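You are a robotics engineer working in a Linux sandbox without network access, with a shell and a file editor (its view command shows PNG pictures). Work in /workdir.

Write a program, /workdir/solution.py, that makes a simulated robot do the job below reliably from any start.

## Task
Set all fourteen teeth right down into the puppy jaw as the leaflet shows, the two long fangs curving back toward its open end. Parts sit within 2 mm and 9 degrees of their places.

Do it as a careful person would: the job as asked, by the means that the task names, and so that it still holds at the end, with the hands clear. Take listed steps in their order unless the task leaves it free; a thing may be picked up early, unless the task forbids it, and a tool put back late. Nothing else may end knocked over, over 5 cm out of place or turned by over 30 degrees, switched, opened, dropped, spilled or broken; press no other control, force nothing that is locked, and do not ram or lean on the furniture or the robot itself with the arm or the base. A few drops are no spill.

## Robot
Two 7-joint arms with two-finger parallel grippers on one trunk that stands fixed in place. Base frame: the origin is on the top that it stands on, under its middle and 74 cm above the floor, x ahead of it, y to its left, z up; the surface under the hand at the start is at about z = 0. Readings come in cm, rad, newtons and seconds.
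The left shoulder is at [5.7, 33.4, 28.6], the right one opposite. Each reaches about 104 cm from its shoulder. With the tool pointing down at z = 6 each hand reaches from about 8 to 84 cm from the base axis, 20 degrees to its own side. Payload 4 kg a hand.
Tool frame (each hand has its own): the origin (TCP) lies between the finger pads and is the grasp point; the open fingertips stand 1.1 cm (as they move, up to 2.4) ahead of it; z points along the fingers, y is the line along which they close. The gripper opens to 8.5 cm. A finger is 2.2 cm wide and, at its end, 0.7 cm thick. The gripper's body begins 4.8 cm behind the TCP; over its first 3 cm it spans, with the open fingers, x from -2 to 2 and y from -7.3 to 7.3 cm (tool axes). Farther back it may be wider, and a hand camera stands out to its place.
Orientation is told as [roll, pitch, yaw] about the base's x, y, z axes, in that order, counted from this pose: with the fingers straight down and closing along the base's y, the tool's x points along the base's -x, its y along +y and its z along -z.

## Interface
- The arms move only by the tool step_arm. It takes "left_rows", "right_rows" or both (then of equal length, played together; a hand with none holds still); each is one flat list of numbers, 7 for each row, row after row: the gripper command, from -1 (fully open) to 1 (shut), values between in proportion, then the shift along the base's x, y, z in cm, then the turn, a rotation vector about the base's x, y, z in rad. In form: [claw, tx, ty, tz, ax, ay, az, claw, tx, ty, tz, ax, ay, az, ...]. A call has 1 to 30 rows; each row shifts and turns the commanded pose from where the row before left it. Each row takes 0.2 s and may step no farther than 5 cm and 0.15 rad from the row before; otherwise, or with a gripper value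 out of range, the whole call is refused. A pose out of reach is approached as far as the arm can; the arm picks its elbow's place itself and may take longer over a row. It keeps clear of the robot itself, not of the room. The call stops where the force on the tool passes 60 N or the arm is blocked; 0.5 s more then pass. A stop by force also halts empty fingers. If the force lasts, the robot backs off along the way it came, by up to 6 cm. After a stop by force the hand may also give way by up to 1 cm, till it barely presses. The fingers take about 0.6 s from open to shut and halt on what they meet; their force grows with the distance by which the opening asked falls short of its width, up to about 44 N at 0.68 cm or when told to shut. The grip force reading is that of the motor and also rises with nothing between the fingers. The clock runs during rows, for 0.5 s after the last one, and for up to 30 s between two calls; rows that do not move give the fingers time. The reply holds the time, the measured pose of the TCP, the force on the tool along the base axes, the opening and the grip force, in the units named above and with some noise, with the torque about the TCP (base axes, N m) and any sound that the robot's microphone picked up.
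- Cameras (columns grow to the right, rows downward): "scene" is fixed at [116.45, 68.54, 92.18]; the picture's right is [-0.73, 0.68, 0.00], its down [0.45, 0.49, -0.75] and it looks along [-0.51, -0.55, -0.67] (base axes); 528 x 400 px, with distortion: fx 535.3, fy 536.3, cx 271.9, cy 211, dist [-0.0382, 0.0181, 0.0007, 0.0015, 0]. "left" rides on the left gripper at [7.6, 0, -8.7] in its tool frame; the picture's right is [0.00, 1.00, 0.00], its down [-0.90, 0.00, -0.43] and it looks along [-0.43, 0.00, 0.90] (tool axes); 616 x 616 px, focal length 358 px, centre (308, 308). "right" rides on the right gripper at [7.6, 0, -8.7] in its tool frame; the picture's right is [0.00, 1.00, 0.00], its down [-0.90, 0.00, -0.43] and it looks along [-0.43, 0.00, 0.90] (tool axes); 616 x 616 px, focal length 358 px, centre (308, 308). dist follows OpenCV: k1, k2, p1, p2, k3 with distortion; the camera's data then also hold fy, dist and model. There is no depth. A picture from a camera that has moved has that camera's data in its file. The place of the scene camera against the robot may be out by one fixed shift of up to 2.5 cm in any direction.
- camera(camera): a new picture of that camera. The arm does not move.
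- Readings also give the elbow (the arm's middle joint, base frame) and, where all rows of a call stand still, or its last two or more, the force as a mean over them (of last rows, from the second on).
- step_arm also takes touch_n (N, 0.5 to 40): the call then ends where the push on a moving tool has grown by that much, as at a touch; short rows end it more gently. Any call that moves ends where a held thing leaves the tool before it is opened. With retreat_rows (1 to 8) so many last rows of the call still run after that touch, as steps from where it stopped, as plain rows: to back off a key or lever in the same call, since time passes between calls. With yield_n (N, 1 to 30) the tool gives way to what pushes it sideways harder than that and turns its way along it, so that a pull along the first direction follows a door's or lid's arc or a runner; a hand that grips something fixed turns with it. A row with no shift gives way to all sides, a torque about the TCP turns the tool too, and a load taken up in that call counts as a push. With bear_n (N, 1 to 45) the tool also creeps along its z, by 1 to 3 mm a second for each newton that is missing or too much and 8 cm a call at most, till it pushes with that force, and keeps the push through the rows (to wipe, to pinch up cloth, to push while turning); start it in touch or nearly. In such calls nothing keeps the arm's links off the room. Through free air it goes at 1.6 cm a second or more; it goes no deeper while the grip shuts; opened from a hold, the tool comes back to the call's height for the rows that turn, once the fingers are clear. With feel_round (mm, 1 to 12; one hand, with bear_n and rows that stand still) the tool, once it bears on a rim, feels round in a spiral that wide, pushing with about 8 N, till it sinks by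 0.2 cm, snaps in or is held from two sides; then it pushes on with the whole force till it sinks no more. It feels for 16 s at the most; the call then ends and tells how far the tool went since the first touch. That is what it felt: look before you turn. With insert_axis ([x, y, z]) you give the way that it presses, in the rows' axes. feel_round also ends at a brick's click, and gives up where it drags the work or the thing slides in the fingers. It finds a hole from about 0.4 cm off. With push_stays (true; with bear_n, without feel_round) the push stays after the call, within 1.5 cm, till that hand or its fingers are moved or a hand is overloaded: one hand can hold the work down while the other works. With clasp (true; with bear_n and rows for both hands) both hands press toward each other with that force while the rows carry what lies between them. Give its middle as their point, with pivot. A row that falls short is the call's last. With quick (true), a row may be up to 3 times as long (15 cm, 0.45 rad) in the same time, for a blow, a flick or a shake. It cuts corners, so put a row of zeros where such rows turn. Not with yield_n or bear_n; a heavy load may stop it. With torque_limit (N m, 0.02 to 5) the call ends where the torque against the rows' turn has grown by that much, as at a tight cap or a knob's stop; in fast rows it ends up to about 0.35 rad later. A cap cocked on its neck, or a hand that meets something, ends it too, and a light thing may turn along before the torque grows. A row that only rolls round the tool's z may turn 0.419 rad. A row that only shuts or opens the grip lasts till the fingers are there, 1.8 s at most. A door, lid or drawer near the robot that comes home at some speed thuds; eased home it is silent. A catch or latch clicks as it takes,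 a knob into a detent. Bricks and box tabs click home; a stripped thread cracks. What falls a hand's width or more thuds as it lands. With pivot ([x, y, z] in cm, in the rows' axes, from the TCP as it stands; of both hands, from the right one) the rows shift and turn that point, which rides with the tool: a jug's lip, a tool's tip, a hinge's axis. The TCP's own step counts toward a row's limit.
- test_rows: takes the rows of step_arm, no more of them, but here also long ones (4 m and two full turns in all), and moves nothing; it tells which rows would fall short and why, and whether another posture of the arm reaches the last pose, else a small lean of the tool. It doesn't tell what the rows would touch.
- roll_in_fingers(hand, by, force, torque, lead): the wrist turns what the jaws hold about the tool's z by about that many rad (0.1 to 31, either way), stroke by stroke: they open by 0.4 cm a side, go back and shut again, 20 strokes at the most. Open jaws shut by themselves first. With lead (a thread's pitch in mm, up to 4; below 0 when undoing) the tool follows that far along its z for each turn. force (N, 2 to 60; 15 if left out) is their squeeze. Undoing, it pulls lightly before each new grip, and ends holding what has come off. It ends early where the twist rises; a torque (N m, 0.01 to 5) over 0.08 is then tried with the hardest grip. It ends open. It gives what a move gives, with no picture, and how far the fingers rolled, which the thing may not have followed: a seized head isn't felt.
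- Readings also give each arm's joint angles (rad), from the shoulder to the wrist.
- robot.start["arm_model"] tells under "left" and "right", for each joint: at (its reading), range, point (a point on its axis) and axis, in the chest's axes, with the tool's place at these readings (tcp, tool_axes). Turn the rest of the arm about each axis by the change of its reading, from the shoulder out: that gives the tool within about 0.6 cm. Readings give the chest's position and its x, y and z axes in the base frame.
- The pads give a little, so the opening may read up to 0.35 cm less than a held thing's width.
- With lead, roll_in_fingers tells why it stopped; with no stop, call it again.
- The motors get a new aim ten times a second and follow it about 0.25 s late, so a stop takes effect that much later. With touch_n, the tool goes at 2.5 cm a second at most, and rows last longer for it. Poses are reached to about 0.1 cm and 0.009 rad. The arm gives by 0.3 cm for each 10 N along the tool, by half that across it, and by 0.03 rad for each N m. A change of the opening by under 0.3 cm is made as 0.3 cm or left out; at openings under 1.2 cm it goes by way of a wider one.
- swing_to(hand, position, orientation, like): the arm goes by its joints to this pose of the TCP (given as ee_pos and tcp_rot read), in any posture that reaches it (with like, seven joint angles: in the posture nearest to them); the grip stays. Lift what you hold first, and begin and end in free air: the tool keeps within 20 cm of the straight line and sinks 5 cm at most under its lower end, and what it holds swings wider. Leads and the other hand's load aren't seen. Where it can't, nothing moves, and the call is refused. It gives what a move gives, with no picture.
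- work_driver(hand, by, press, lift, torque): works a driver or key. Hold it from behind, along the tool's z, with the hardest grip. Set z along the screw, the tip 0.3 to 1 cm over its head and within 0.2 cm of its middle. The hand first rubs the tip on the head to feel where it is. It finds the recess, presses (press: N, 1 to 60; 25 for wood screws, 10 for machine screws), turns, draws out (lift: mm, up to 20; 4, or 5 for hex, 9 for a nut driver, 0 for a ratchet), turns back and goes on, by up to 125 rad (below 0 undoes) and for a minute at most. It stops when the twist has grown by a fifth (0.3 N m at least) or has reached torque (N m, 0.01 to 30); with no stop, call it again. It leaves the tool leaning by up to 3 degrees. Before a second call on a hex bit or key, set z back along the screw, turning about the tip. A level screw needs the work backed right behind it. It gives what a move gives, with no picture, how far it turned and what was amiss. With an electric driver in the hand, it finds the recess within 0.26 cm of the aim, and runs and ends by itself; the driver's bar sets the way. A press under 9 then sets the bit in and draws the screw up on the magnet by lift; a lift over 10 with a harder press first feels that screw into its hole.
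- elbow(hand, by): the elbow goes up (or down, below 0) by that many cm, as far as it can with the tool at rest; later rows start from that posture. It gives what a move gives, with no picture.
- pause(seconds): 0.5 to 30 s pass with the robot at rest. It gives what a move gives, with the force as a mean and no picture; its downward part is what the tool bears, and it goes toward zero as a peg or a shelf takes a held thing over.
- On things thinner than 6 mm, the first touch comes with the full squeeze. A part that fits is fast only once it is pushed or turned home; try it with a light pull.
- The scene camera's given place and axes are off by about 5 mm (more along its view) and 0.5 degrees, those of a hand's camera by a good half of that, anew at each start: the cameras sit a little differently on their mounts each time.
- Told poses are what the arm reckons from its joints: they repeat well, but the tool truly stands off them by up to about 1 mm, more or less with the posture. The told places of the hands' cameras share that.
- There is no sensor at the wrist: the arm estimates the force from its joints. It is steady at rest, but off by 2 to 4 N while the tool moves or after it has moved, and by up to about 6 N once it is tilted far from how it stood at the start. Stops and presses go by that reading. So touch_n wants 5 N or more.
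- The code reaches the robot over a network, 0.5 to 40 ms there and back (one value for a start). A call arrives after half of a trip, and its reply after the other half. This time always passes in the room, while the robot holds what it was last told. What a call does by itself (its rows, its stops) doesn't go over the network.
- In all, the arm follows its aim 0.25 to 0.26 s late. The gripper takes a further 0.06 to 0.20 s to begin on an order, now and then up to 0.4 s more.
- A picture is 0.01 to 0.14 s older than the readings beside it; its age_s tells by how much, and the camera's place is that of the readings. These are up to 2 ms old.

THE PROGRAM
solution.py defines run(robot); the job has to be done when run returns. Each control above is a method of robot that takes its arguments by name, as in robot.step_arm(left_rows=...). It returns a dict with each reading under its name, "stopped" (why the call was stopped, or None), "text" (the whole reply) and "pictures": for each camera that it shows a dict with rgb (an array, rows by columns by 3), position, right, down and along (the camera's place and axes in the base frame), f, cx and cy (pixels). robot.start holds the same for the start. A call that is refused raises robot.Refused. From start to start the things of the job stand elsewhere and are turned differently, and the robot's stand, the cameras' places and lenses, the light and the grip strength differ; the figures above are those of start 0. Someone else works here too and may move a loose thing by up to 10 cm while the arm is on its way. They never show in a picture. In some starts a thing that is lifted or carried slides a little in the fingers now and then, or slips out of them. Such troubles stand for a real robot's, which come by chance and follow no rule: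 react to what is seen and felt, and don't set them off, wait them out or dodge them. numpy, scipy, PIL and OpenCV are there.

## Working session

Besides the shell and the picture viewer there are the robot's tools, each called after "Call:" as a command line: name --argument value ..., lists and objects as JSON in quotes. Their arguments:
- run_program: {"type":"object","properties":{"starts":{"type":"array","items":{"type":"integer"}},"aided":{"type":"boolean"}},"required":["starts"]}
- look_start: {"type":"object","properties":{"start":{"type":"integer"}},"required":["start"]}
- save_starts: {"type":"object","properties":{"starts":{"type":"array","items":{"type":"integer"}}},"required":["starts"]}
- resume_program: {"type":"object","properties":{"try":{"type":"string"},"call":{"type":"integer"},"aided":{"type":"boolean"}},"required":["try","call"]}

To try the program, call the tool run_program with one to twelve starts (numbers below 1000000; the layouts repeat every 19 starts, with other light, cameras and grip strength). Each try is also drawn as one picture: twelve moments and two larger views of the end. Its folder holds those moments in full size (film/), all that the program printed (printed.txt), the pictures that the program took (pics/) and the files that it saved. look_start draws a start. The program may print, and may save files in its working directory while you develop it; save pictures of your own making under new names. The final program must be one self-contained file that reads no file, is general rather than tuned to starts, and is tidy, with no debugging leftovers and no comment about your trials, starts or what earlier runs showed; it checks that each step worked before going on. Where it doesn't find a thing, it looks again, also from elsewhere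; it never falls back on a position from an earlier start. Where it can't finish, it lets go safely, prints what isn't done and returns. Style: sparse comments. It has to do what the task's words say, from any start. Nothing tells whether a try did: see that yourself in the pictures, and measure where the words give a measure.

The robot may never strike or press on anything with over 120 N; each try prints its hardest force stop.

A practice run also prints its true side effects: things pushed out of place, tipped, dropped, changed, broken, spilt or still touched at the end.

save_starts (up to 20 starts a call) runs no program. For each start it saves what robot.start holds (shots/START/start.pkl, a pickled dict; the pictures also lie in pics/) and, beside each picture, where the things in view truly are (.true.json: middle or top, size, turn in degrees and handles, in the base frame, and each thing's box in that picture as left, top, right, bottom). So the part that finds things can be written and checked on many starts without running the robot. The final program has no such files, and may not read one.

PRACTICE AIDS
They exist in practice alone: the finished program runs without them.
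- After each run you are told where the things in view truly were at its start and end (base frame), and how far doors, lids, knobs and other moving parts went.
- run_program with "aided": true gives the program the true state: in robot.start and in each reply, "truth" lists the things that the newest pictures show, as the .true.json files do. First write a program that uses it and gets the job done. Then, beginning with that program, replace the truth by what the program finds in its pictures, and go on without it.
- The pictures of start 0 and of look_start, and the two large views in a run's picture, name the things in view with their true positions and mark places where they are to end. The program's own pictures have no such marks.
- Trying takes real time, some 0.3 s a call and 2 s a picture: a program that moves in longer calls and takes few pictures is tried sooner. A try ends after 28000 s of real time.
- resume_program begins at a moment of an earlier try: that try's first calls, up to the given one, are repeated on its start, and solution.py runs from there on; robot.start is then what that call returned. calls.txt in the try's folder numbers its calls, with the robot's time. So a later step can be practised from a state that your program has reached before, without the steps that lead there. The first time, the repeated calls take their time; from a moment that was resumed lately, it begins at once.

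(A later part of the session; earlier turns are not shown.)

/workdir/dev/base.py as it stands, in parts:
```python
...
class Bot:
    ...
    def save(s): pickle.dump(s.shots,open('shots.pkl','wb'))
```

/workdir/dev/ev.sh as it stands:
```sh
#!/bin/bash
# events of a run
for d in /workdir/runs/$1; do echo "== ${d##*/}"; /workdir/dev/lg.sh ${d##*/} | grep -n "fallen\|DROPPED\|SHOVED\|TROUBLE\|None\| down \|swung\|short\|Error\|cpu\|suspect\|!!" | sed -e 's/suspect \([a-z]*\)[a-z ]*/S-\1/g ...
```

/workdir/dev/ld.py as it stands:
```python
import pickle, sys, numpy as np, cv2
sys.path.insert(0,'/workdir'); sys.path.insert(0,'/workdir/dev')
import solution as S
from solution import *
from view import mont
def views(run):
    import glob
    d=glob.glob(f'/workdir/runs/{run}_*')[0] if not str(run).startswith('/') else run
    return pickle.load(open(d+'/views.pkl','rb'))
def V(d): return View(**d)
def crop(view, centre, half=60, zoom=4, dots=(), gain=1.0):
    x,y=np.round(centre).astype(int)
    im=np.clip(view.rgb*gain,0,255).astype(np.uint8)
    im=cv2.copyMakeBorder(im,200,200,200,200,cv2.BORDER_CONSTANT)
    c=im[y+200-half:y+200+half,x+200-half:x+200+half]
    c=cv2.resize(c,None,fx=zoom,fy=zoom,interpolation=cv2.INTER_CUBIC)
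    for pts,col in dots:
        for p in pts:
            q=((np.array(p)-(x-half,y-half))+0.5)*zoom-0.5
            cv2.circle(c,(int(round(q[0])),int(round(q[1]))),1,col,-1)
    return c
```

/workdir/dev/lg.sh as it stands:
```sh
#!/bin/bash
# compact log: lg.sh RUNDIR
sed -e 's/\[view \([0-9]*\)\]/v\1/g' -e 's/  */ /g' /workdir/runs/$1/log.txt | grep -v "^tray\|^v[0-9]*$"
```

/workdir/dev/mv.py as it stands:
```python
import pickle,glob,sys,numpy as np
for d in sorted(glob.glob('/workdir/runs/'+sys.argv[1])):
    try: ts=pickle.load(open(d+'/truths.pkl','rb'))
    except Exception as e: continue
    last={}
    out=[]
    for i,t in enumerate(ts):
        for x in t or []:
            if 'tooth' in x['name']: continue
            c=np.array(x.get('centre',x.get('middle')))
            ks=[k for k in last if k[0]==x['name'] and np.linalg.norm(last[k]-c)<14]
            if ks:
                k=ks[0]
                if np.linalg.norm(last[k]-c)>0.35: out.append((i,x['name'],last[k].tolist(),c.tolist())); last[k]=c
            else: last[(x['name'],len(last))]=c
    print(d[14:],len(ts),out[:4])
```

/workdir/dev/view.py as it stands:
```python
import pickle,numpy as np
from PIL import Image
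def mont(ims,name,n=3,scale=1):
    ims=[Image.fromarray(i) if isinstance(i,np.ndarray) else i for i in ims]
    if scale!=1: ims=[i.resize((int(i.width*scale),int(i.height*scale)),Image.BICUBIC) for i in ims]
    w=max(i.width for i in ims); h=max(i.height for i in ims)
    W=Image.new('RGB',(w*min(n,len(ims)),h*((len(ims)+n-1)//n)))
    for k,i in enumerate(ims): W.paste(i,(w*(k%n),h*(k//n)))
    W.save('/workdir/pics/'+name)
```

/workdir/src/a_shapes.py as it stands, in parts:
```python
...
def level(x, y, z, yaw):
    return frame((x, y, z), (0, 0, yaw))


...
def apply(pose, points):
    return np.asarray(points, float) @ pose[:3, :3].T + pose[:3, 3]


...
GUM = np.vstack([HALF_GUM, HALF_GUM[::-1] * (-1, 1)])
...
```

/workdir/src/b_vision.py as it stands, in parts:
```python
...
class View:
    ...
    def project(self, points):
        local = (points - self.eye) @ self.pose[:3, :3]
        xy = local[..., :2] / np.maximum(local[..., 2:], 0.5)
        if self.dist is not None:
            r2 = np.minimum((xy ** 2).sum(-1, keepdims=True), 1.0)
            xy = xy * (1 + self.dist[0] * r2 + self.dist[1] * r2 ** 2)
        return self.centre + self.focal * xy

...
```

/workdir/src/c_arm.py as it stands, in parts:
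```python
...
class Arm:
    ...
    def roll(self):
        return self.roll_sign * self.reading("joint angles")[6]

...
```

Call:
run_program --starts '[21,5,8,13,6,16]' --aided true

```text
start 21: the program ran to its end; ended at 1253 s after 799 calls; force stops 0; side effects: none; picture: runs/022_start21/film.png
truly, at the start (base frame, cm): puppy jaw middle [43.2, 3.3, 2.2], turned 90.0 degrees; incisor tooth middle [46.4, -25.6, 2.6], turned 85.0 degrees; incisor tooth middle [39.9, -13.1, 2.6], turned 85.0 degrees; incisor tooth middle [54.3, -20.3, 2.6], turned 85.0 degrees; canine tooth middle [39.2, -19.0, 4.1], turned 85.0 degrees; small cheek tooth middle [53.8, -26.3, 2.6], turned 85.0 degrees; medium cheek tooth middle [47.4, -13.7, 2.8], turned 85.0 degrees; large cheek tooth middle [46.9, -19.7, 2.9], turned 85.0 degrees; incisor tooth middle [53.8, 29.7, 2.6], turned 93.0 degrees; incisor tooth middle [46.0, 35.3, 2.6], turned 93.0 degrees; incisor tooth middle [38.2, 40.9, 2.6], turned 93.0 degrees; canine tooth middle [53.0, 41.6, 4.1], turned 93.0 degrees; small cheek tooth middle [38.8, 28.9, 2.6], turned 93.0 degrees; medium cheek tooth middle [53.5, 35.6, 2.8], turned 93.0 degrees; large cheek tooth middle [45.7, 41.2, 2.9], turned 93.0 degrees; puppy jaw parts tray middle [46.0, 35.3, 0.8], turned 93.0 degrees
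truly, at the end (base frame, cm): puppy jaw middle [43.2, 3.3, 2.2], turned 90.0 degrees; incisor tooth middle [53.2, 2.5, 4.7], turned 90.0 degrees; incisor tooth middle [52.4, -0.6, 4.7], turned 91.0 degrees; incisor tooth middle [52.9, 1.0, 4.7], turned 90.0 degrees; canine tooth middle [49.6, -2.3, 5.8], turned 90.0 degrees; small cheek tooth middle [45.2, -2.2, 4.7], turned 90.0 degrees; medium cheek tooth middle [41.3, -2.8, 4.9], turned 91.0 degrees; large cheek tooth middle [36.3, -3.6, 5.0], turned -89.0 degrees; incisor tooth middle [53.2, 4.1, 4.7], turned 90.0 degrees; incisor tooth middle [52.8, 5.6, 4.7], turned 90.0 degrees; incisor tooth middle [52.3, 7.2, 4.7], turned 90.0 degrees; canine tooth middle [49.6, 8.9, 5.8], turned 90.0 degrees; small cheek tooth middle [45.2, 8.8, 4.7], turned 90.0 degrees; medium cheek tooth middle [41.2, 9.3, 4.9], turned 90.0 degrees; large cheek tooth middle [36.3, 10.0, 5.0], turned 90.0 degrees; teal t-shirt middle [46.6, -54.6, 4.6], its own corners (two of the hem, then the upper outer ends) [[50.9, -44.8, 0.2], [49.0, -48.0, 0.1], [42.6, -45.0, 3.0], [44.1, -45.0, 0.4]], the middle of its top edge [44.5, -60.5, 7.9], 13% lying open

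start 5: the program ran to its end; ended at 1700 s after 1118 calls; force stops 0; side effects: none; picture: runs/022_start5/film.png
truly, at the start (base frame, cm): puppy jaw middle [60.7, 27.1, 2.2], turned 46.0 degrees; incisor tooth middle [37.8, 5.1, 2.6], turned 35.0 degrees; incisor tooth middle [43.2, 18.1, 2.6], turned 35.0 degrees; incisor tooth middle [47.0, 2.4, 2.6], turned 35.0 degrees; canine tooth middle [38.2, 14.8, 4.1], turned 35.0 degrees; small cheek tooth middle [42.1, -1.0, 2.6], turned 35.0 degrees; medium cheek tooth middle [47.5, 12.0, 2.8], turned 35.0 degrees; large cheek tooth middle [42.6, 8.5, 2.9], turned 35.0 degrees; incisor tooth middle [77.7, 32.9, 2.6], turned 42.0 degrees; incisor tooth middle [77.1, 42.4, 2.6], turned 42.0 degrees; incisor tooth middle [76.5, 52.0, 2.6], turned 42.0 degrees; canine tooth middle [86.5, 41.0, 4.1], turned 42.0 degrees; small cheek tooth middle [67.6, 44.0, 2.6], turned 42.0 degrees; medium cheek tooth middle [82.2, 36.9, 2.8], turned 42.0 degrees; large cheek tooth middle [81.6, 46.5, 2.9], turned 42.0 degrees; puppy jaw leaflet middle [38.6, 49.5, 13.3], turned 40.0 degrees
truly, at the end (base frame, cm): puppy jaw middle [60.7, 27.1, 2.2], turned 46.0 degrees; incisor tooth middle [66.0, 18.7, 4.7], turned 46.0 degrees; incisor tooth middle [64.5, 18.0, 4.7], turned 46.0 degrees; incisor tooth middle [69.3, 22.1, 4.7], turned 46.0 degrees; canine tooth middle [61.4, 18.6, 5.8], turned 46.0 degrees; small cheek tooth middle [58.3, 21.8, 4.7], turned 46.0 degrees; medium cheek tooth middle [55.1, 24.1, 4.9], turned 46.0 degrees; large cheek tooth middle [51.0, 27.0, 5.0], turned 46.0 degrees; incisor tooth middle [75.5, 28.1, 0.7], turned -118.0 degrees; incisor tooth middle [67.3, 19.7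, 4.7], turned 45.0 degrees; incisor tooth middle [68.4, 20.8, 4.7], turned 45.0 degrees; canine tooth middle [69.2, 26.7, 5.8], turned 46.0 degrees; small cheek tooth middle [66.0, 29.7, 4.7], turned 46.0 degrees; medium cheek tooth middle [63.5, 32.9, 4.9], turned 46.0 degrees; large cheek tooth middle [60.5, 36.8, 5.0], turned 47.0 degrees; puppy jaw leaflet middle [38.6, 49.5, 13.3], turned 40.0 degrees
Gave up: no incisor within reach.
Not done: the incisor at (3.9, -9.2) cm of the jaw.

start 8: the program ran to its end; ended at 1002 s after 646 calls; force stops 0; side effects: none; picture: runs/022_start8/film.png
truly, at the start (base frame, cm): puppy jaw middle [48.0, 3.9, 2.2], turned 93.0 degrees; incisor tooth middle [45.1, -26.8, 2.6], turned 95.0 degrees; incisor tooth middle [36.6, -15.4, 2.6], turned 95.0 degrees; incisor tooth middle [52.1, -20.2, 2.6], turned 95.0 degrees; canine tooth middle [36.9, -21.4, 4.1], turned 95.0 degrees; small cheek tooth middle [52.6, -26.1, 2.6], turned 95.0 degrees; medium cheek tooth middle [44.1, -14.8, 2.8], turned 95.0 degrees; large cheek tooth middle [44.6, -20.8, 2.9], turned 95.0 degrees; incisor tooth middle [57.9, 26.0, 2.6], turned 94.0 degrees; incisor tooth middle [50.0, 31.4, 2.6], turned 94.0 degrees; incisor tooth middle [42.1, 36.8, 2.6], turned 94.0 degrees; canine tooth middle [56.8, 38.0, 4.1], turned 94.0 degrees; small cheek tooth middle [43.0, 24.9, 2.6], turned 94.0 degrees; medium cheek tooth middle [57.5, 32.0, 2.8], turned 94.0 degrees; large cheek tooth middle [49.5, 37.4, 2.9], turned 94.0 degrees; puppy jaw parts tray middle [50.0, 31.4, 0.8], turned 94.0 degrees
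truly, at the end (base frame, cm): puppy jaw middle [48.0, 3.9, 2.2], turned 93.0 degrees; incisor tooth middle [56.9, 8.3, 4.7], turned 93.0 degrees; incisor tooth middle [57.4, 0.6, 4.7], turned 93.0 degrees; incisor tooth middle [57.8, 2.1, 4.7], turned 93.0 degrees; canine tooth middle [54.8, -1.3, 5.8], turned 93.0 degrees; small cheek tooth middle [50.3, -1.4, 4.7], turned 94.0 degrees; medium cheek tooth middle [46.4, -2.3, 4.9], turned 93.0 degrees; large cheek tooth middle [41.6, -3.3, 5.0], turned 93.0 degrees; incisor tooth middle [58.0, 3.7, 4.7], turned -87.0 degrees; incisor tooth middle [57.8, 5.3, 4.7], turned 94.0 degrees; incisor tooth middle [57.5, 6.8, 4.7], turned 94.0 degrees; canine tooth middle [54.1, 9.9, 5.8], turned 93.0 degrees; small cheek tooth middle [49.6, 9.5, 4.7], turned 94.0 degrees; medium cheek tooth middle [45.7, 9.8, 4.9], turned 94.0 degrees; large cheek tooth middle [40.7, 10.3, 5.0], turned 93.0 degrees; teal t-shirt middle [46.6, -54.6, 4.6], its own corners (two of the hem, then the upper outer ends) [[50.9, -44.8, 0.2], [49.0, -48.0, 0.1], [42.6, -45.0, 3.0], [44.1, -45.0, 0.4]], the middle of its top edge [44.5, -60.5, 7.9], 13% lying open

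start 13: the program ran to its end; ended at 971 s after 623 calls; force stops 0; side effects: none; picture: runs/022_start13/film.png
truly, at the start (base frame, cm): puppy jaw middle [50.7, 5.2, 2.2], turned 104.0 degrees; incisor tooth middle [47.7, -26.8, 2.6], turned 95.0 degrees; incisor tooth middle [39.2, -15.4, 2.6], turned 95.0 degrees; incisor tooth middle [54.7, -20.2, 2.6], turned 95.0 degrees; canine tooth middle [39.5, -21.4, 4.1], turned 95.0 degrees; small cheek tooth middle [55.2, -26.1, 2.6], turned 95.0 degrees; medium cheek tooth middle [46.7, -14.8, 2.8], turned 95.0 degrees; large cheek tooth middle [47.2, -20.8, 2.9], turned 95.0 degrees; incisor tooth middle [56.5, 28.0, 2.6], turned 98.0 degrees; incisor tooth middle [48.2, 32.9, 2.6], turned 98.0 degrees; incisor tooth middle [39.9, 37.7, 2.6], turned 98.0 degrees; canine tooth middle [54.6, 39.9, 4.1], turned 98.0 degrees; small cheek tooth middle [41.6, 25.9, 2.6], turned 98.0 degrees; medium cheek tooth middle [55.6, 34.0, 2.8], turned 98.0 degrees; large cheek tooth middle [47.3, 38.8, 2.9], turned 98.0 degrees; puppy jaw parts tray middle [48.2, 32.9, 0.8], turned 98.0 degrees
truly, at the end (base frame, cm): puppy jaw middle [50.7, 5.2, 2.2], turned 104.0 degrees; incisor tooth middle [60.5, 3.7, 4.7], turned 104.0 degrees; incisor tooth middle [59.5, 9.9, 4.7], turned 104.0 degrees; incisor tooth middle [60.7, 5.4, 4.7], turned 104.0 degrees; canine tooth middle [58.4, 1.4, 5.8], turned 104.0 degrees; small cheek tooth middle [54.1, 0.4, 4.7], turned 105.0 degrees; medium cheek tooth middle [50.3, -1.2, 4.9], turned 104.0 degrees; large cheek tooth middle [45.7, -3.0, 5.0], turned 105.0 degrees; incisor tooth middle [58.6, 11.3, 4.7], turned 105.0 degrees; incisor tooth middle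 [60.1, 8.4, 4.7], turned 105.0 degrees; incisor tooth middle [60.5, 6.9, 4.7], turned 105.0 degrees; canine tooth middle [55.6, 12.3, 5.8], turned 104.0 degrees; small cheek tooth middle [51.3, 11.0, 4.7], turned 104.0 degrees; medium cheek tooth middle [47.3, 10.6, 4.9], turned 104.0 degrees; large cheek tooth middle [42.4, 10.1, 5.0], turned 104.0 degrees; teal t-shirt middle [46.6, -54.6, 4.6], its own corners (two of the hem, then the upper outer ends) [[50.9, -44.8, 0.2], [49.0, -48.0, 0.1], [42.6, -45.0, 3.0], [44.1, -45.0, 0.4]], the middle of its top edge [44.5, -60.5, 7.9], 13% lying open

start 6: the program ran to its end; ended at 3035 s after 2205 calls; force stops 0; side effects: none; picture: runs/022_start6/film.png
truly, at the start (base frame, cm): puppy jaw middle [38.7, 4.2, 2.2], turned -24.0 degrees; incisor tooth middle [62.3, -18.4, 2.6], turned 140.0 degrees; incisor tooth middle [48.2, -16.4, 2.6], turned 140.0 degrees; incisor tooth middle [62.5, -8.8, 2.6], turned 140.0 degrees; canine tooth middle [52.7, -20.4, 4.1], turned 140.0 degrees; small cheek tooth middle [67.1, -12.6, 2.6], turned 140.0 degrees; medium cheek tooth middle [53.1, -10.7, 2.8], turned 140.0 degrees; large cheek tooth middle [57.7, -14.5, 2.9], turned 140.0 degrees; incisor tooth middle [30.3, 23.9, 2.6], turned 135.0 degrees; incisor tooth middle [20.8, 22.8, 2.6], turned 135.0 degrees; incisor tooth middle [11.2, 21.6, 2.6], turned 135.0 degrees; canine tooth middle [21.7, 32.2, 4.1], turned 135.0 degrees; small cheek tooth middle [19.8, 13.2, 2.6], turned 135.0 degrees; medium cheek tooth middle [26.1, 28.1, 2.8], turned 135.0 degrees; large cheek tooth middle [16.5, 27.0, 2.9], turned 135.0 degrees; puppy jaw leaflet middle [25.6, -23.8, 13.3], turned 138.0 degrees
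truly, at the end (base frame, cm): puppy jaw middle [38.8, 4.2, 2.2], turned -24.0 degrees; incisor tooth middle [35.5, -5.1, 4.7], turned 156.0 degrees; incisor tooth middle [38.7, -5.6, 4.7], turned 156.0 degrees; incisor tooth middle [37.0, -5.5, 4.7], turned 156.0 degrees; canine tooth middle [41.3, -3.9, 5.8], turned -22.0 degrees; small cheek tooth middle [43.0, 0.2, 4.7], turned 157.0 degrees; medium cheek tooth middle [45.2, 3.6, 4.9], turned 157.0 degrees; large cheek tooth middle [47.8, 7.9, 5.0], turned 157.0 degrees; incisor tooth middle [32.7, -3.6, 4.7], turned 156.0 degrees; incisor tooth middle [34.1, -4.5, 4.7], turned 156.0 degrees; incisor tooth middle [31.5, -2.5, 4.7], turned 156.0 degrees; canine tooth middle [31.1, 0.6, 5.8], turned -24.0 degrees; small cheek tooth middle [32.9, 4.6, 4.7], turned 157.0 degrees; medium cheek tooth middle [34.0, 8.5, 4.9], turned 157.0 degrees; large cheek tooth middle [35.3, 13.2, 5.0], turned 157.0 degrees

start 16: the program ran to its end; ended at 1117 s after 706 calls; force stops 0; side effects: none; picture: runs/022_start16/film.png
truly, at the start (base frame, cm): puppy jaw middle [46.0, -3.7, 2.2], turned 100.0 degrees; incisor tooth middle [47.9, -33.7, 2.6], turned 89.0 degrees; incisor tooth middle [40.7, -21.6, 2.6], turned 89.0 degrees; incisor tooth middle [55.6, -27.9, 2.6], turned 89.0 degrees; canine tooth middle [40.4, -27.6, 4.1], turned 89.0 degrees; small cheek tooth middle [55.4, -33.9, 2.6], turned 89.0 degrees; medium cheek tooth middle [48.2, -21.7, 2.8], turned 89.0 degrees; large cheek tooth middle [48.1, -27.7, 2.9], turned 89.0 degrees; incisor tooth middle [55.7, 14.0, 2.6], turned 89.0 degrees; incisor tooth middle [48.3, 20.1, 2.6], turned 89.0 degrees; incisor tooth middle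 [40.8, 26.2, 2.6], turned 89.0 degrees; canine tooth middle [55.7, 26.0, 4.1], turned 89.0 degrees; small cheek tooth middle [40.7, 14.2, 2.6], turned 89.0 degrees; medium cheek tooth middle [55.8, 20.0, 2.8], turned 89.0 degrees; large cheek tooth middle [48.3, 26.1, 2.9], turned 89.0 degrees; puppy jaw parts tray middle [48.3, 20.1, 0.8], turned 89.0 degrees
truly, at the end (base frame, cm): puppy jaw middle [46.0, -3.7, 2.2], turned 100.0 degrees; incisor tooth middle [54.4, 1.7, 4.7], turned 100.0 degrees; incisor tooth middle [55.7, -5.9, 4.7], turned 100.0 degrees; incisor tooth middle [55.9, -4.4, 4.7], turned 99.0 degrees; canine tooth middle [53.3, -8.1, 5.8], turned 99.0 degrees; small cheek tooth middle [49.0, -8.8, 4.7], turned 100.0 degrees; medium cheek tooth middle [45.1, -10.0, 4.9], turned 100.0 degrees; large cheek tooth middle [40.4, -11.6, 5.0], turned 99.0 degrees; incisor tooth middle [55.9, -2.8, 4.7], turned 100.0 degrees; incisor tooth middle [55.7, -1.3, 4.7], turned 100.0 degrees; incisor tooth middle [55.2, 0.3, 4.7], turned 99.0 degrees; canine tooth middle [51.4, 2.9, 5.8], turned 99.0 degrees; small cheek tooth middle [47.1, 2.0, 4.7], turned 100.0 degrees; medium cheek tooth middle [43.1, 2.0, 4.9], turned -80.0 degrees; large cheek tooth middle [38.1, 1.8, 5.0], turned 99.0 degrees; teal t-shirt middle [46.6, -64.6, 4.6], its own corners (two of the hem, then the upper outer ends) [[50.9, -54.8, 0.2], [49.0, -58.0, 0.1], [42.6, -55.0, 3.0], [44.1, -55.0, 0.4]], the middle of its top edge [44.5, -70.5, 7.9], 13% lying open
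```

```bash
cd /workdir && python3 dev/mv.py '022_*'; cat > dev/ev2.sh <<'EOF'
#!/bin/bash
/workdir/dev/ev.sh "$1" 3000 | awk '/would fall short/{k=substr($0,index($0,"(row")+8,40); if(k==p){next}; p=k} {print}' | cut -c1-170
EOF
chmod +x dev/ev2.sh; dev/ev2.sh 022_start6 | head -130
```

```text
022_start13 126 []
022_start16 139 []
022_start21 154 []
022_start5 288 []
022_start6 568 []
022_start8 129 []
== 022_start6
8:DROPPED large  [48.63 7.3 13.11]
29:v30 S-large[48.97 3.79 2. ]
30:v33 fallen large  [49.4 5.35 3.62] [ 0. -0.01 1. ] 0.99 0.83
31: S-large[49.64 5. 2. ] S-large[49.27 4.38 2. ]
32:large  right None [49.72 5.22 5.17 -0.01 -0. 2.73] [58.18 -9.62 5.36 0. 0. 2.44] 171.00
34:TROUBLE the fingers met something
36:v43 fallen large  [48.96 5.66 3.58] [0.1 0. 0.99] -2.25 0.47
55:v50 S-large[49.65 4.84 1.8 ]
56:v53 fallen large  [49.75 6.87 3.56] [0.12 0.07 0.99] -2.82 0.45
57:v57 S-large[48.59 4.17 2. ]
58:right hand would fall short: row 6, 7, 8, 9 (row 6: the arm would meet the other arm; short by 1.9 cm and 0.436 rad; no clear posture reaches the l
60:left hand would fall short: row 3, 4, 5, 6, 7, 8, 9 (row 3: joint 1 at its end (1 is at the shoulder); short by 3.5 cm and 0.0 rad; another posture
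64:v68 S-large[48.9 3.88 2. ]
66:v71 fallen large  [48.72 5.29 6.67] [-0.01 -0.01 1. ] -5.36 0.27
68:v74 S-large[49.87 6.03 2. ]
69:v77 fallen large  [49.4 5.34 3.6 ] [-0.01 -0.01 1. ] 0.95 0.86
70:large  right None [49.7 5.19 5.15 0. -0.01 -0.42] [58.18 -9.82 5.36 -0. -0. -0.7 ] 392.80
72:TROUBLE the fingers met something
74:v87 fallen large  [49.38 6.39 3.75] [-0.05 0.01 1. ] -2.58 0.40
93:v94 S-large[48.57 4.07 2. ]
94:v97 fallen large  [48.8 6.39 6.61] [-0.02 -0.02 1. ] -5.18 0.37
95:right hand would fall short: row 6, 7, 8, 9 (row 6: the arm would meet the other arm; short by 1.6 cm and 0.035 rad; no clear posture reaches the l
101:right hand would fall short: row 6, 7, 8, 9, 10, 11, 12, 13, 14, 15 (row 6: the arm would meet the robot's body; short by 2.1 cm and 0.419 rad; an
153:TROUBLE no large  within reach
173:v118 S-large[48.51 4.24 2. ]
174:v121 fallen large  [48.64 6.34 6.72] [-0.01 0.16 0.99] -5.26 0.32
175:v124 S-large[49.49 4.27 2. ] S-large[50.24 5.95 2. ]
176:v127 fallen large  [49.21 5.68 3.84] [0.01 0.01 1. ] -1.53 0.45
180:right hand would fall short: row 5, 6, 7, 8, 9, 10, 11, 12, 13, 14, 15, 16 (row 5: the arm would meet the other arm; short by 0.4 cm and 0.122 rad
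181:right hand would fall short: row 6, 7, 8, 9, 10, 11, 12, 13, 14, 15 (row 6: the arm would meet the robot's body; short by 0.9 cm and 0.052 rad; an
182:right hand would fall short: row 5, 6, 7, 8, 9, 10, 11, 12, 13, 14, 15, 16 (row 5: the arm would meet the other arm; short by 0.4 cm and 0.122 rad
183:right hand would fall short: row 6, 7, 8, 9, 10, 11, 12, 13, 14, 15 (row 6: the arm would meet the robot's body; short by 1.5 cm and 0.087 rad; an
186:right hand would fall short: row 5, 6, 7, 8, 9, 10, 11, 12, 13, 14, 15, 16 (row 5: the arm would meet the other arm; short by 0.7 cm and 0.227 rad
189:right hand would fall short: row 6, 7, 8, 9, 10, 11, 12, 13, 14, 15 (row 6: the arm would meet the robot's body; short by 1.8 cm and 0.105 rad; an
190:right hand would fall short: row 6, 7, 8, 9, 10, 11, 12, 13, 14, 15, 16 (row 6: the arm would meet the other arm; short by 3.6 cm and 1.257 rad; a
191:right hand would fall short: row 6, 7, 8, 9, 10, 11, 12, 13, 14, 15 (row 6: the arm would meet the robot's body; short by 0.4 cm and 0.035 rad; an
193:right hand would fall short: row 5, 6, 7, 8, 9, 10, 11, 12, 13, 14, 15, 16 (row 5: the arm would meet the other arm; short by 0.9 cm and 0.314 rad
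194:right hand would fall short: row 6, 7, 8, 9, 10, 11, 12, 13, 14, 15 (row 6: the arm would meet the robot's body; short by 0.4 cm and 0.035 rad; an
196:right hand would fall short: row 5, 6, 7, 8, 9, 10, 11, 12, 13, 14, 15, 16 (row 5: the arm would meet the other arm; short by 0.9 cm and 0.314 rad
198:right hand would fall short: row 6, 7, 8, 9, 10, 11, 12, 13, 14, 15 (row 6: the arm would meet the robot's body; short by 2.1 cm and 0.157 rad; an
199:right hand would fall short: row 6, 7, 8, 9, 10, 11, 12, 13, 14, 15, 16 (row 6: the arm would meet the other arm; short by 2.7 cm and 0.96 rad; an
208:TROUBLE no large  within reach
232:v160 S-large[49.75 5.39 2. ]
233:v163 fallen large  [49.4 5.35 3.59] [0. 0. 1.] 1.09 0.85
234:large  right None [49.72 5.21 5.14 -0. 0. 2.73] [58.18 -9.82 5.36 0. 0. 2.44] 810.60
236:TROUBLE the fingers met something
238:v173 fallen large  [48.95 5.68 3.57] [0.1 0. 1. ] -2.27 0.44
258:v185 S-large[48.62 3.91 2. ]
259:v188 fallen large  [49.4 5.34 3.62] [ 0.01 -0. 1. ] 0.86 0.85
260:large  right None [49.71 5.21 5.18 -0.01 -0.01 -0.42] [58.18 -9.62 5.36 -0. -0. -0.7 ] 924.30
262:TROUBLE the fingers met something
265:v198 fallen large  [48.94 5.75 3.64] [ 0.06 -0.01 1. ] -2.46 0.45
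285:v206 S-large[48.95 3.81 2. ]
286:v209 fallen large  [49.44 6.54 3.84] [-0.04 0.09 1. ] -2.98 0.41
287:v213 S-large[49.56 4.8 2. ]
288:TROUBLE no large  within reach
310:v233 S-large[48.52 4.1 2. ]
311:v236 fallen large  [48.68 6.42 6.68] [-0.06 -0.02 1. ] -5.23 0.33
313:right hand would fall short: row 3, 4, 5, 6, 7, 8, 9 (row 3: the arm would meet the robot's body; short by 22.5 cm and 1.03 rad; another posture o
326:left hand would fall short: row 3, 4, 5, 6, 7, 8, 9 (row 3: joint 1 at its end (1 is at the shoulder); short by 1.6 cm and 0.017 rad; another post
329:v247 S-large[48.81 3.87 2. ]
331:v250 fallen large  [48.81 5.38 6.7 ] [-0.02 0.04 1. ] -5.05 0.33
332:right hand would fall short: row 3, 4, 5, 6, 7, 8, 9 (row 3: the arm would meet the other arm; short by 0.3 cm and 0.0 rad; no clear posture reach
335:v255 S-large[49.23 4.94 2. ]
336:v256 S-large[48.43 4.13 2. ]
337:TROUBLE no large  within reach
359:v271 S-large[48.75 4.05 2. ]
360:v274 fallen large  [48.62 6.26 6.58] [-0.05 0.04 1. ] -5.28 0.32
365:TROUBLE no large  within reach
386:v294 S-large[48.52 4.26 2. ]
387:v297 fallen large  [48.59 6.23 6.72] [0.03 0.09 1. ] -5.31 0.31
388:v300 S-large[49.47 4.31 2. ]
390:SHOVED jaw 6.81 -5.54
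393:!! None | heard: thud
394:DROPPED medium  [50.83 -0.14 13.03]
415:v316 S-medium[53.97 1.13 0.6 ]
416:v319 fallen medium  [53.65 -0.09 0.75] [-0.99 0.02 0.15] 4.97 0.90
417:v320 S-large[48.6 4.01 2. ]
418:v323 fallen large  [49.25 5.89 3.59] [-0.03 -0.07 1. ] -1.90 0.45
421:v333 S-large[48.38 4.21 2. ]
422:v336 fallen large  [48.68 6.64 3.32] [-0.02 0.02 1. ] -4.52 0.38
427:v346 S-large[48.8 3.76 2. ]
428:v348 S-large[48.64 3.79 2. ] elbow 6.57 [-1.51 39.81 69.51] [ 0.64 -0.26 1.29 1.77 0.24 1.45 -0.61] t: 1705.6 left_ee_pos: [24.55, 57.19, 34.82] l
429:right hand would fall short: row 3, 4, 5, 6, 7, 8, 9 (row 3: the arm would meet the robot's body; short by 21.4 cm and 0.524 rad; another posture 
443:medium  right None [53.72 0.19 2.75 -0.14 0.03 2.9 ] [55.61 -7.3 4.37 -0.12 0.07 2.72] 1709.10
445: grip 4.08 4.12 [ 0.7 0.9 -1. ] down [-0.05 0.04 -0.87] [-0.5 -0.2 1.7]
447:v353 fallen medium  [55.35 -7.45 2.38] [-0.99 0.01 0.15] 5.37 0.92
448:medium  right None [54.98 -8.27 4.23 0.69 -0.31 -1.98] [54.88 -5.95 4.83 -0.62 -0.23 -1.22] 1751.70
453:  down [ 0.03 -0.01 -0.94] [ 0.7 -1.2 0.2]
455:v358 fallen medium  [55.51 -7.47 3.66] [-0. -0.01 1. ] 2.57 0.93
459:DROPPED medium  [53.84 -5.73 12.97]
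480:v370 S-medium[54.64 -9.83 2.2 ]
481:v373 fallen medium  [ 54.22 -10.91 2.33] [0.99 0.02 0.14] 5.51 0.92
482:right hand would fall short: row 6, 7, 8, 9 (row 6: the arm would meet the other arm; short by 4.3 cm and 0.262 rad; no clear posture reaches the 
483:v378 S-large[48.61 4.08 2. ]
484:v381 fallen large  [48.81 6.35 3.41] [ 0.01 -0.02 1. ] -4.24 0.39
487:medium  right None [ 54.25 -11.69 4.37 0.64 0.01 -1.6 ] [ 52.44 -13.55 4.72 -0.74 -0.27 -1.22] 1939.70
491:  down [ 0.01 -0.05 -0.94] [-1. 0.3 -0.3]
492:v390 fallen medium  [ 53.13 -15.36 3.66] [ 0. -0. 1.] 2.43 0.96
510:SHOVED jaw 9.70 -2.77
613:TROUBLE no large  within reach
633:v445 S-large[49.05 3.8 2. ]
634:v448 fallen large  [49.64 6.72 3.64] [0.06 0.07 1. ] -2.79 0.46
635:v451 S-large[49.21 4.09 2. ]
639:TROUBLE no large  within reach
661:v471 S-large[48.71 3.96 2. ]
662:v474 fallen large  [49.39 5.35 3.64] [-0.01 -0. 1. ] 0.92 0.84
663: S-large[49.47 5.01 2. ]
664:large  right None [49.7 5.21 5.2 -0. -0.01 2.72] [55.73 -7.57 5.36 0. 0. 2.44] 2568.50
666:TROUBLE the fingers met something
668:v484 fallen large  [48.95 5.71 3.6 ] [ 0.12 -0.04 0.99] -2.42 0.46
689:TROUBLE no large  within reach
710:v513 S-large[48.59 4.18 2. ]
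711:v516 fallen large  [48.63 6.44 3.46] [ 0.02 -0.09 1. ] -4.56 0.38
712:v519 S-large[49.44 4.15 2. ]
718:TROUBLE no large  within reach
740:v536 S-large[48.55 4.07 2. ]
741:v539 fallen large  [48.63 6.31 6.66] [0.01 0.05 1. ] -5.35 0.33
746:v552 S-large[48.32 4.15 2. ]
749:v555 fallen large  [49.38 5.36 3.61] [-0. -0. 1.] 0.64 0.80
750:large  right None [49.7 5.21 5.16 0. -0. -0.41] [55.38 -7.67 5.36 -0. -0. -1.22] 2932.60
754:  down [ 0.01 0.06 -0.96] [-0.1 2.3 1.5]
755:v560 fallen large  [55.33 -7.26 3.82] [-0. 0. 1.] 3.31 0.95
756:left hand would fall short: row 3, 4, 5, 6, 7, 8, 9, 10, 11, 12, 13, 14, 15, 16, 17 (row 3: joint 1 at its end (1 is at the shoulder); short by 8.
785:cpu 203 s, 568 views
```

```bash
cd /workdir/dev && cat > p7.py <<'EOF'
from ld import *
from PIL import Image
vs=pickle.load(open('/workdir/runs/022_start6/views.pkl','rb'))
jaw=level(38.7,4.35,4.4,np.radians(-23.5))
ims=[]
G=np.vstack([np.linspace(a,b,30) for a,b in zip(GUM,np.roll(GUM,-1,0))])
for i in (31,32,33,34,41,42,43,69):
    v=V(vs[i]); c=v.project(np.array([49.4,5.35,3.6]))
    top=v.project(apply(jaw,np.c_[G,np.zeros(len(G))])); bot=v.project(apply(jaw,np.c_[G,np.full(len(G),-3.0)]))
    ims.append(crop(v,c,half=80,zoom=2,dots=[(top,(0,255,0)),(bot,(0,255,255))]))
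Image.fromarray(np.vstack([np.hstack(ims[:4]),np.hstack(ims[4:])])).save('/tmp/s1.png')
EOF
python3 p7.py; grep -n "large\|TROUBLE" ../runs/022_start6/log.txt | sed -n 1,3p >/dev/null; grep -n " t=1[78][0-9]\.\| t=19[0-9]\." ../runs/022_start6/trace.txt | cut -c1-200 | head
```

```text
48:89 t=171.0 right n=18  [47.38  4.68 13.03 -0.   -0.   -0.54] F=[ 2.4 -0.4 -0.8] w=8.52 q=[ 0.48  0.81 -0.5   1.32  0.4   1.11  1.58] 
49:94 t=180.6 right n=24  [49.7   5.07 12.62 -0.01 -0.    2.74] F=[ 0.4  1.  -0.5] w=4.53 q=[ 0.85  0.81  0.27  1.25 -0.2   1.11 -0.98] 
50:96 t=182.9 right n=6 {'touch_n': 10} [49.69  5.26  8.63 -0.01 -0.    2.73] F=[ 1.9  1.4 -0.6] w=4.53 q=[ 0.85  0.85  0.26  1.29 -0.21  1.03 -0.98] 
51:96 t=183.6 right n=1  [49.69  5.3   8.73 -0.01 -0.    2.73] F=[ 2.2  0.3 -1.3] w=4.53 q=[ 0.85  0.85  0.26  1.29 -0.21  1.03 -0.98] 
52:96 t=184.3 right n=1  [49.69  5.3   8.73 -0.01 -0.    2.73] F=[ 2.2  0.2 -1.3] w=4.53 q=[ 0.85  0.85  0.26  1.29 -0.21  1.03 -0.98] 
53:96 t=186.3 right n=8 {'touch_n': 8} [49.78  5.25  6.58 -0.   -0.    2.73] F=[ 1.4 -0.7  0.4] w=4.53 q=[ 0.85  0.88  0.25  1.31 -0.22  0.98 -0.97] stopped in row 7 (right hand): the force on the too
54:97 t=187.8 right n=5  [49.76  5.22 14.93 -0.01 -0.    2.73] F=[ 1.7  1.  -1.5] w=4.53 q=[ 0.85  0.78  0.26  1.23 -0.19  1.16 -0.99] 
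55:97 t=194.1 right n=27  [ 32.9  -59.02  34.99  -0.    -0.     1.58] F=[ 2.1  3.8 -1. ] w=8.52 q=[ 0.02  0.19  0.98  1.58 -0.16  1.45 -0.59] 
56:98 t=199.1 left n=21  [37.4   2.24 20.89 -0.    0.    1.73] F=[ 1.5 -0.1  0.6] w=8.52 q=[ 1.31  0.48  0.79  1.7  -0.38  1.12  1.01] 
```

View /tmp/s1.png

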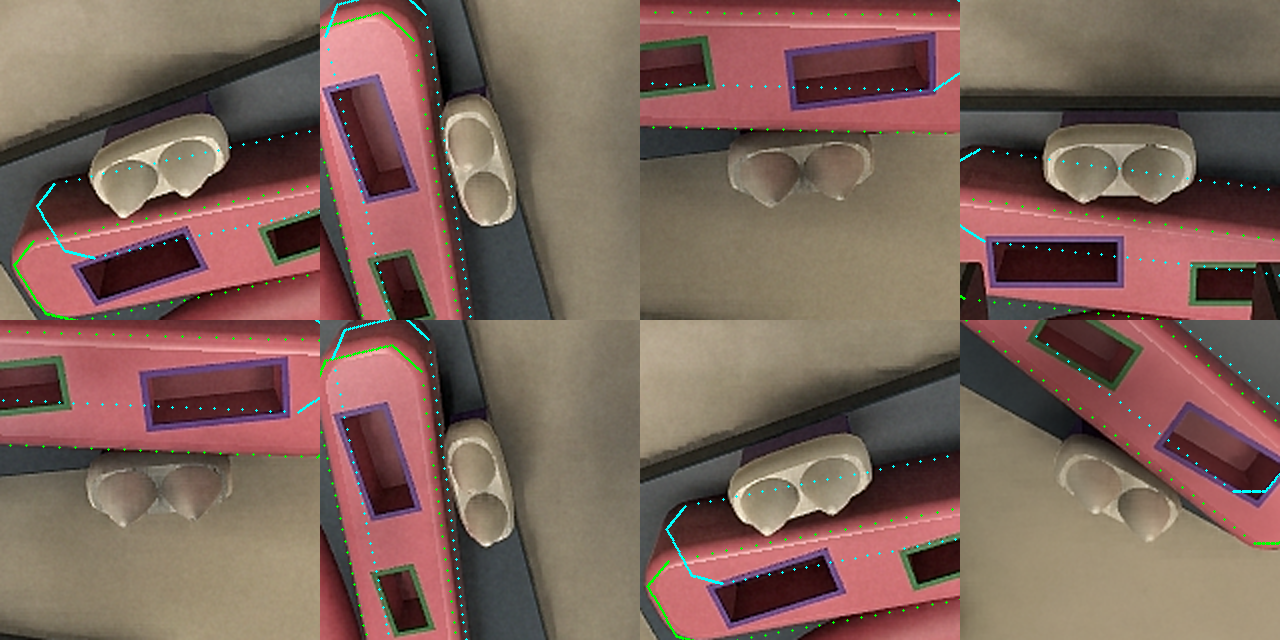

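```bash
cd /workdir && dev/ev2.sh 022_start5 | grep -v "short" | head -48 | cut -c1-150
```

```text
== 022_start5
61:DROPPED incisor [68.68 17.76 12.97]
82:v44 S-incisor[64.31 14.62 2. ]
83:v47 fallen incisor [62.87 14.53 1.99] [ 0.09 1. -0. ] 2.63 0.87
84:incisor left None [63. 14.05 3.86 0. -0. -1.29] [49.81 8.2 4.03 0.16 0.05 -2.25] 323.00
86: grip 3.80 3.80 [-0.9 1.4 -0.6] down [ 0.01 -0.02 -0.53] [-0.1 0. 0.3]
87:v51 fallen incisor [50.22 8.89 2.17] [-0.04 1. -0. ] 2.90 0.91
88:incisor left None [49.28 9.56 4.21 -0.48 -0.63 2.44] [45.91 12.99 4.65 0.78 0.07 1.66] 366.30
92:  down [ 0.03 0.01 -0.95] [-0.8 0.4 -0.8]
94:v56 fallen incisor [45.75 14.97 3.41] [ 0. -0. 1.] 1.56 0.95
96:SHOVED tray 5.22 -12.59
98:TROUBLE the incisor is not where it was
101:v66 fallen incisor [47.18 12.75 3.32] [-0.09 -0.08 0.99] -2.36 0.28
120:v71 S-incisor[46.07 14.92 2.2 ]
121:v74 fallen incisor [45.76 14.98 3.43] [-0. -0. 1.] 1.59 0.97
125:!! None | heard: thud
126:DROPPED incisor [55.96 15.75 12.95]
148:v86 S-incisor[51.97 14.44 0.6 ]
149:v89 fallen incisor [51.25 15.2 0.64] [-1. -0.07 0.03] 1.55 0.88
161:DROPPED incisor [75.25 28.6 12.96]
164:v102 fallen incisor [51.24 15.19 0.68] [-1. -0.06 0.03] 1.73 0.86
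183:v108 S-incisor[75.13 29.33 0.6 ]
184:v111 fallen incisor [75.56 28.05 0.71] [-0.98 -0.22 0.01] 2.27 0.77
201:TROUBLE no incisor within reach
204:v126 fallen incisor [51.25 15.19 0.64] [-1. -0.07 0.03] 1.92 0.91
205:v129 fallen incisor [75.54 28.05 0.72] [-0.98 -0.21 -0. ] 2.09 0.76
206:TROUBLE no incisor within reach
208:v138 fallen incisor [51.24 15.19 0.64] [-1. -0.07 0.03] 1.70 0.91
209:v141 fallen incisor [75.54 28.04 0.7 ] [-0.98 -0.21 0. ] 2.10 0.80
210:TROUBLE no incisor within reach
213:v150 fallen incisor [51.25 15.2 0.68] [1. 0.08 0.02] 1.82 0.91
214:v153 fallen incisor [75.54 28.05 0.7 ] [-0.98 -0.21 -0. ] 2.07 0.75
215:incisor left None [51.9 15.83 2.55 0.02 0.02 -2.32] [51.09 9.04 4.1 0.1 0.13 -2.75] 927.40
217: grip 3.80 3.80 [0. 0.9 0.9] down [ 0.01 0.01 -0.64] [-0.4 0.9 -0.1]
218:v157 fallen incisor [49.82 8.99 2.21] [1. 0.06 0.03] 2.79 0.94
219:incisor left None [49.28 9.95 4.29 -0.68 -0.34 -1.2 ] [47.99 8.71 4.65 0.07 -0.78 -3.05] 971.80
223:  down [ 0.02 -0.01 -1.04] [-0.7 1.5 -1. ]
226:v162 fallen incisor [50. 8.88 3.42] [-0. -0. 1.] 1.53 0.96
235:TROUBLE no incisor within reach
237:v174 fallen incisor [75.55 28.05 0.66] [-0.98 -0.21 0. ] 2.11 0.77
238:TROUBLE no incisor within reach
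240:v183 fallen incisor [75.53 28.04 0.65] [-0.98 -0.21 0.01] 2.21 0.79
241:TROUBLE no incisor within reach
243:v192 fallen incisor [75.53 28.04 0.68] [ 0.98 0.22 -0. ] 2.14 0.80
244:TROUBLE no incisor within reach
246:v201 fallen incisor [75.54 28.05 0.71] [-0.98 -0.21 -0.01] 2.01 0.73
247:TROUBLE no incisor within reach
249:v210 fallen incisor [75.53 28.04 0.67] [-0.98 -0.21 -0.01] 2.08 0.80
```

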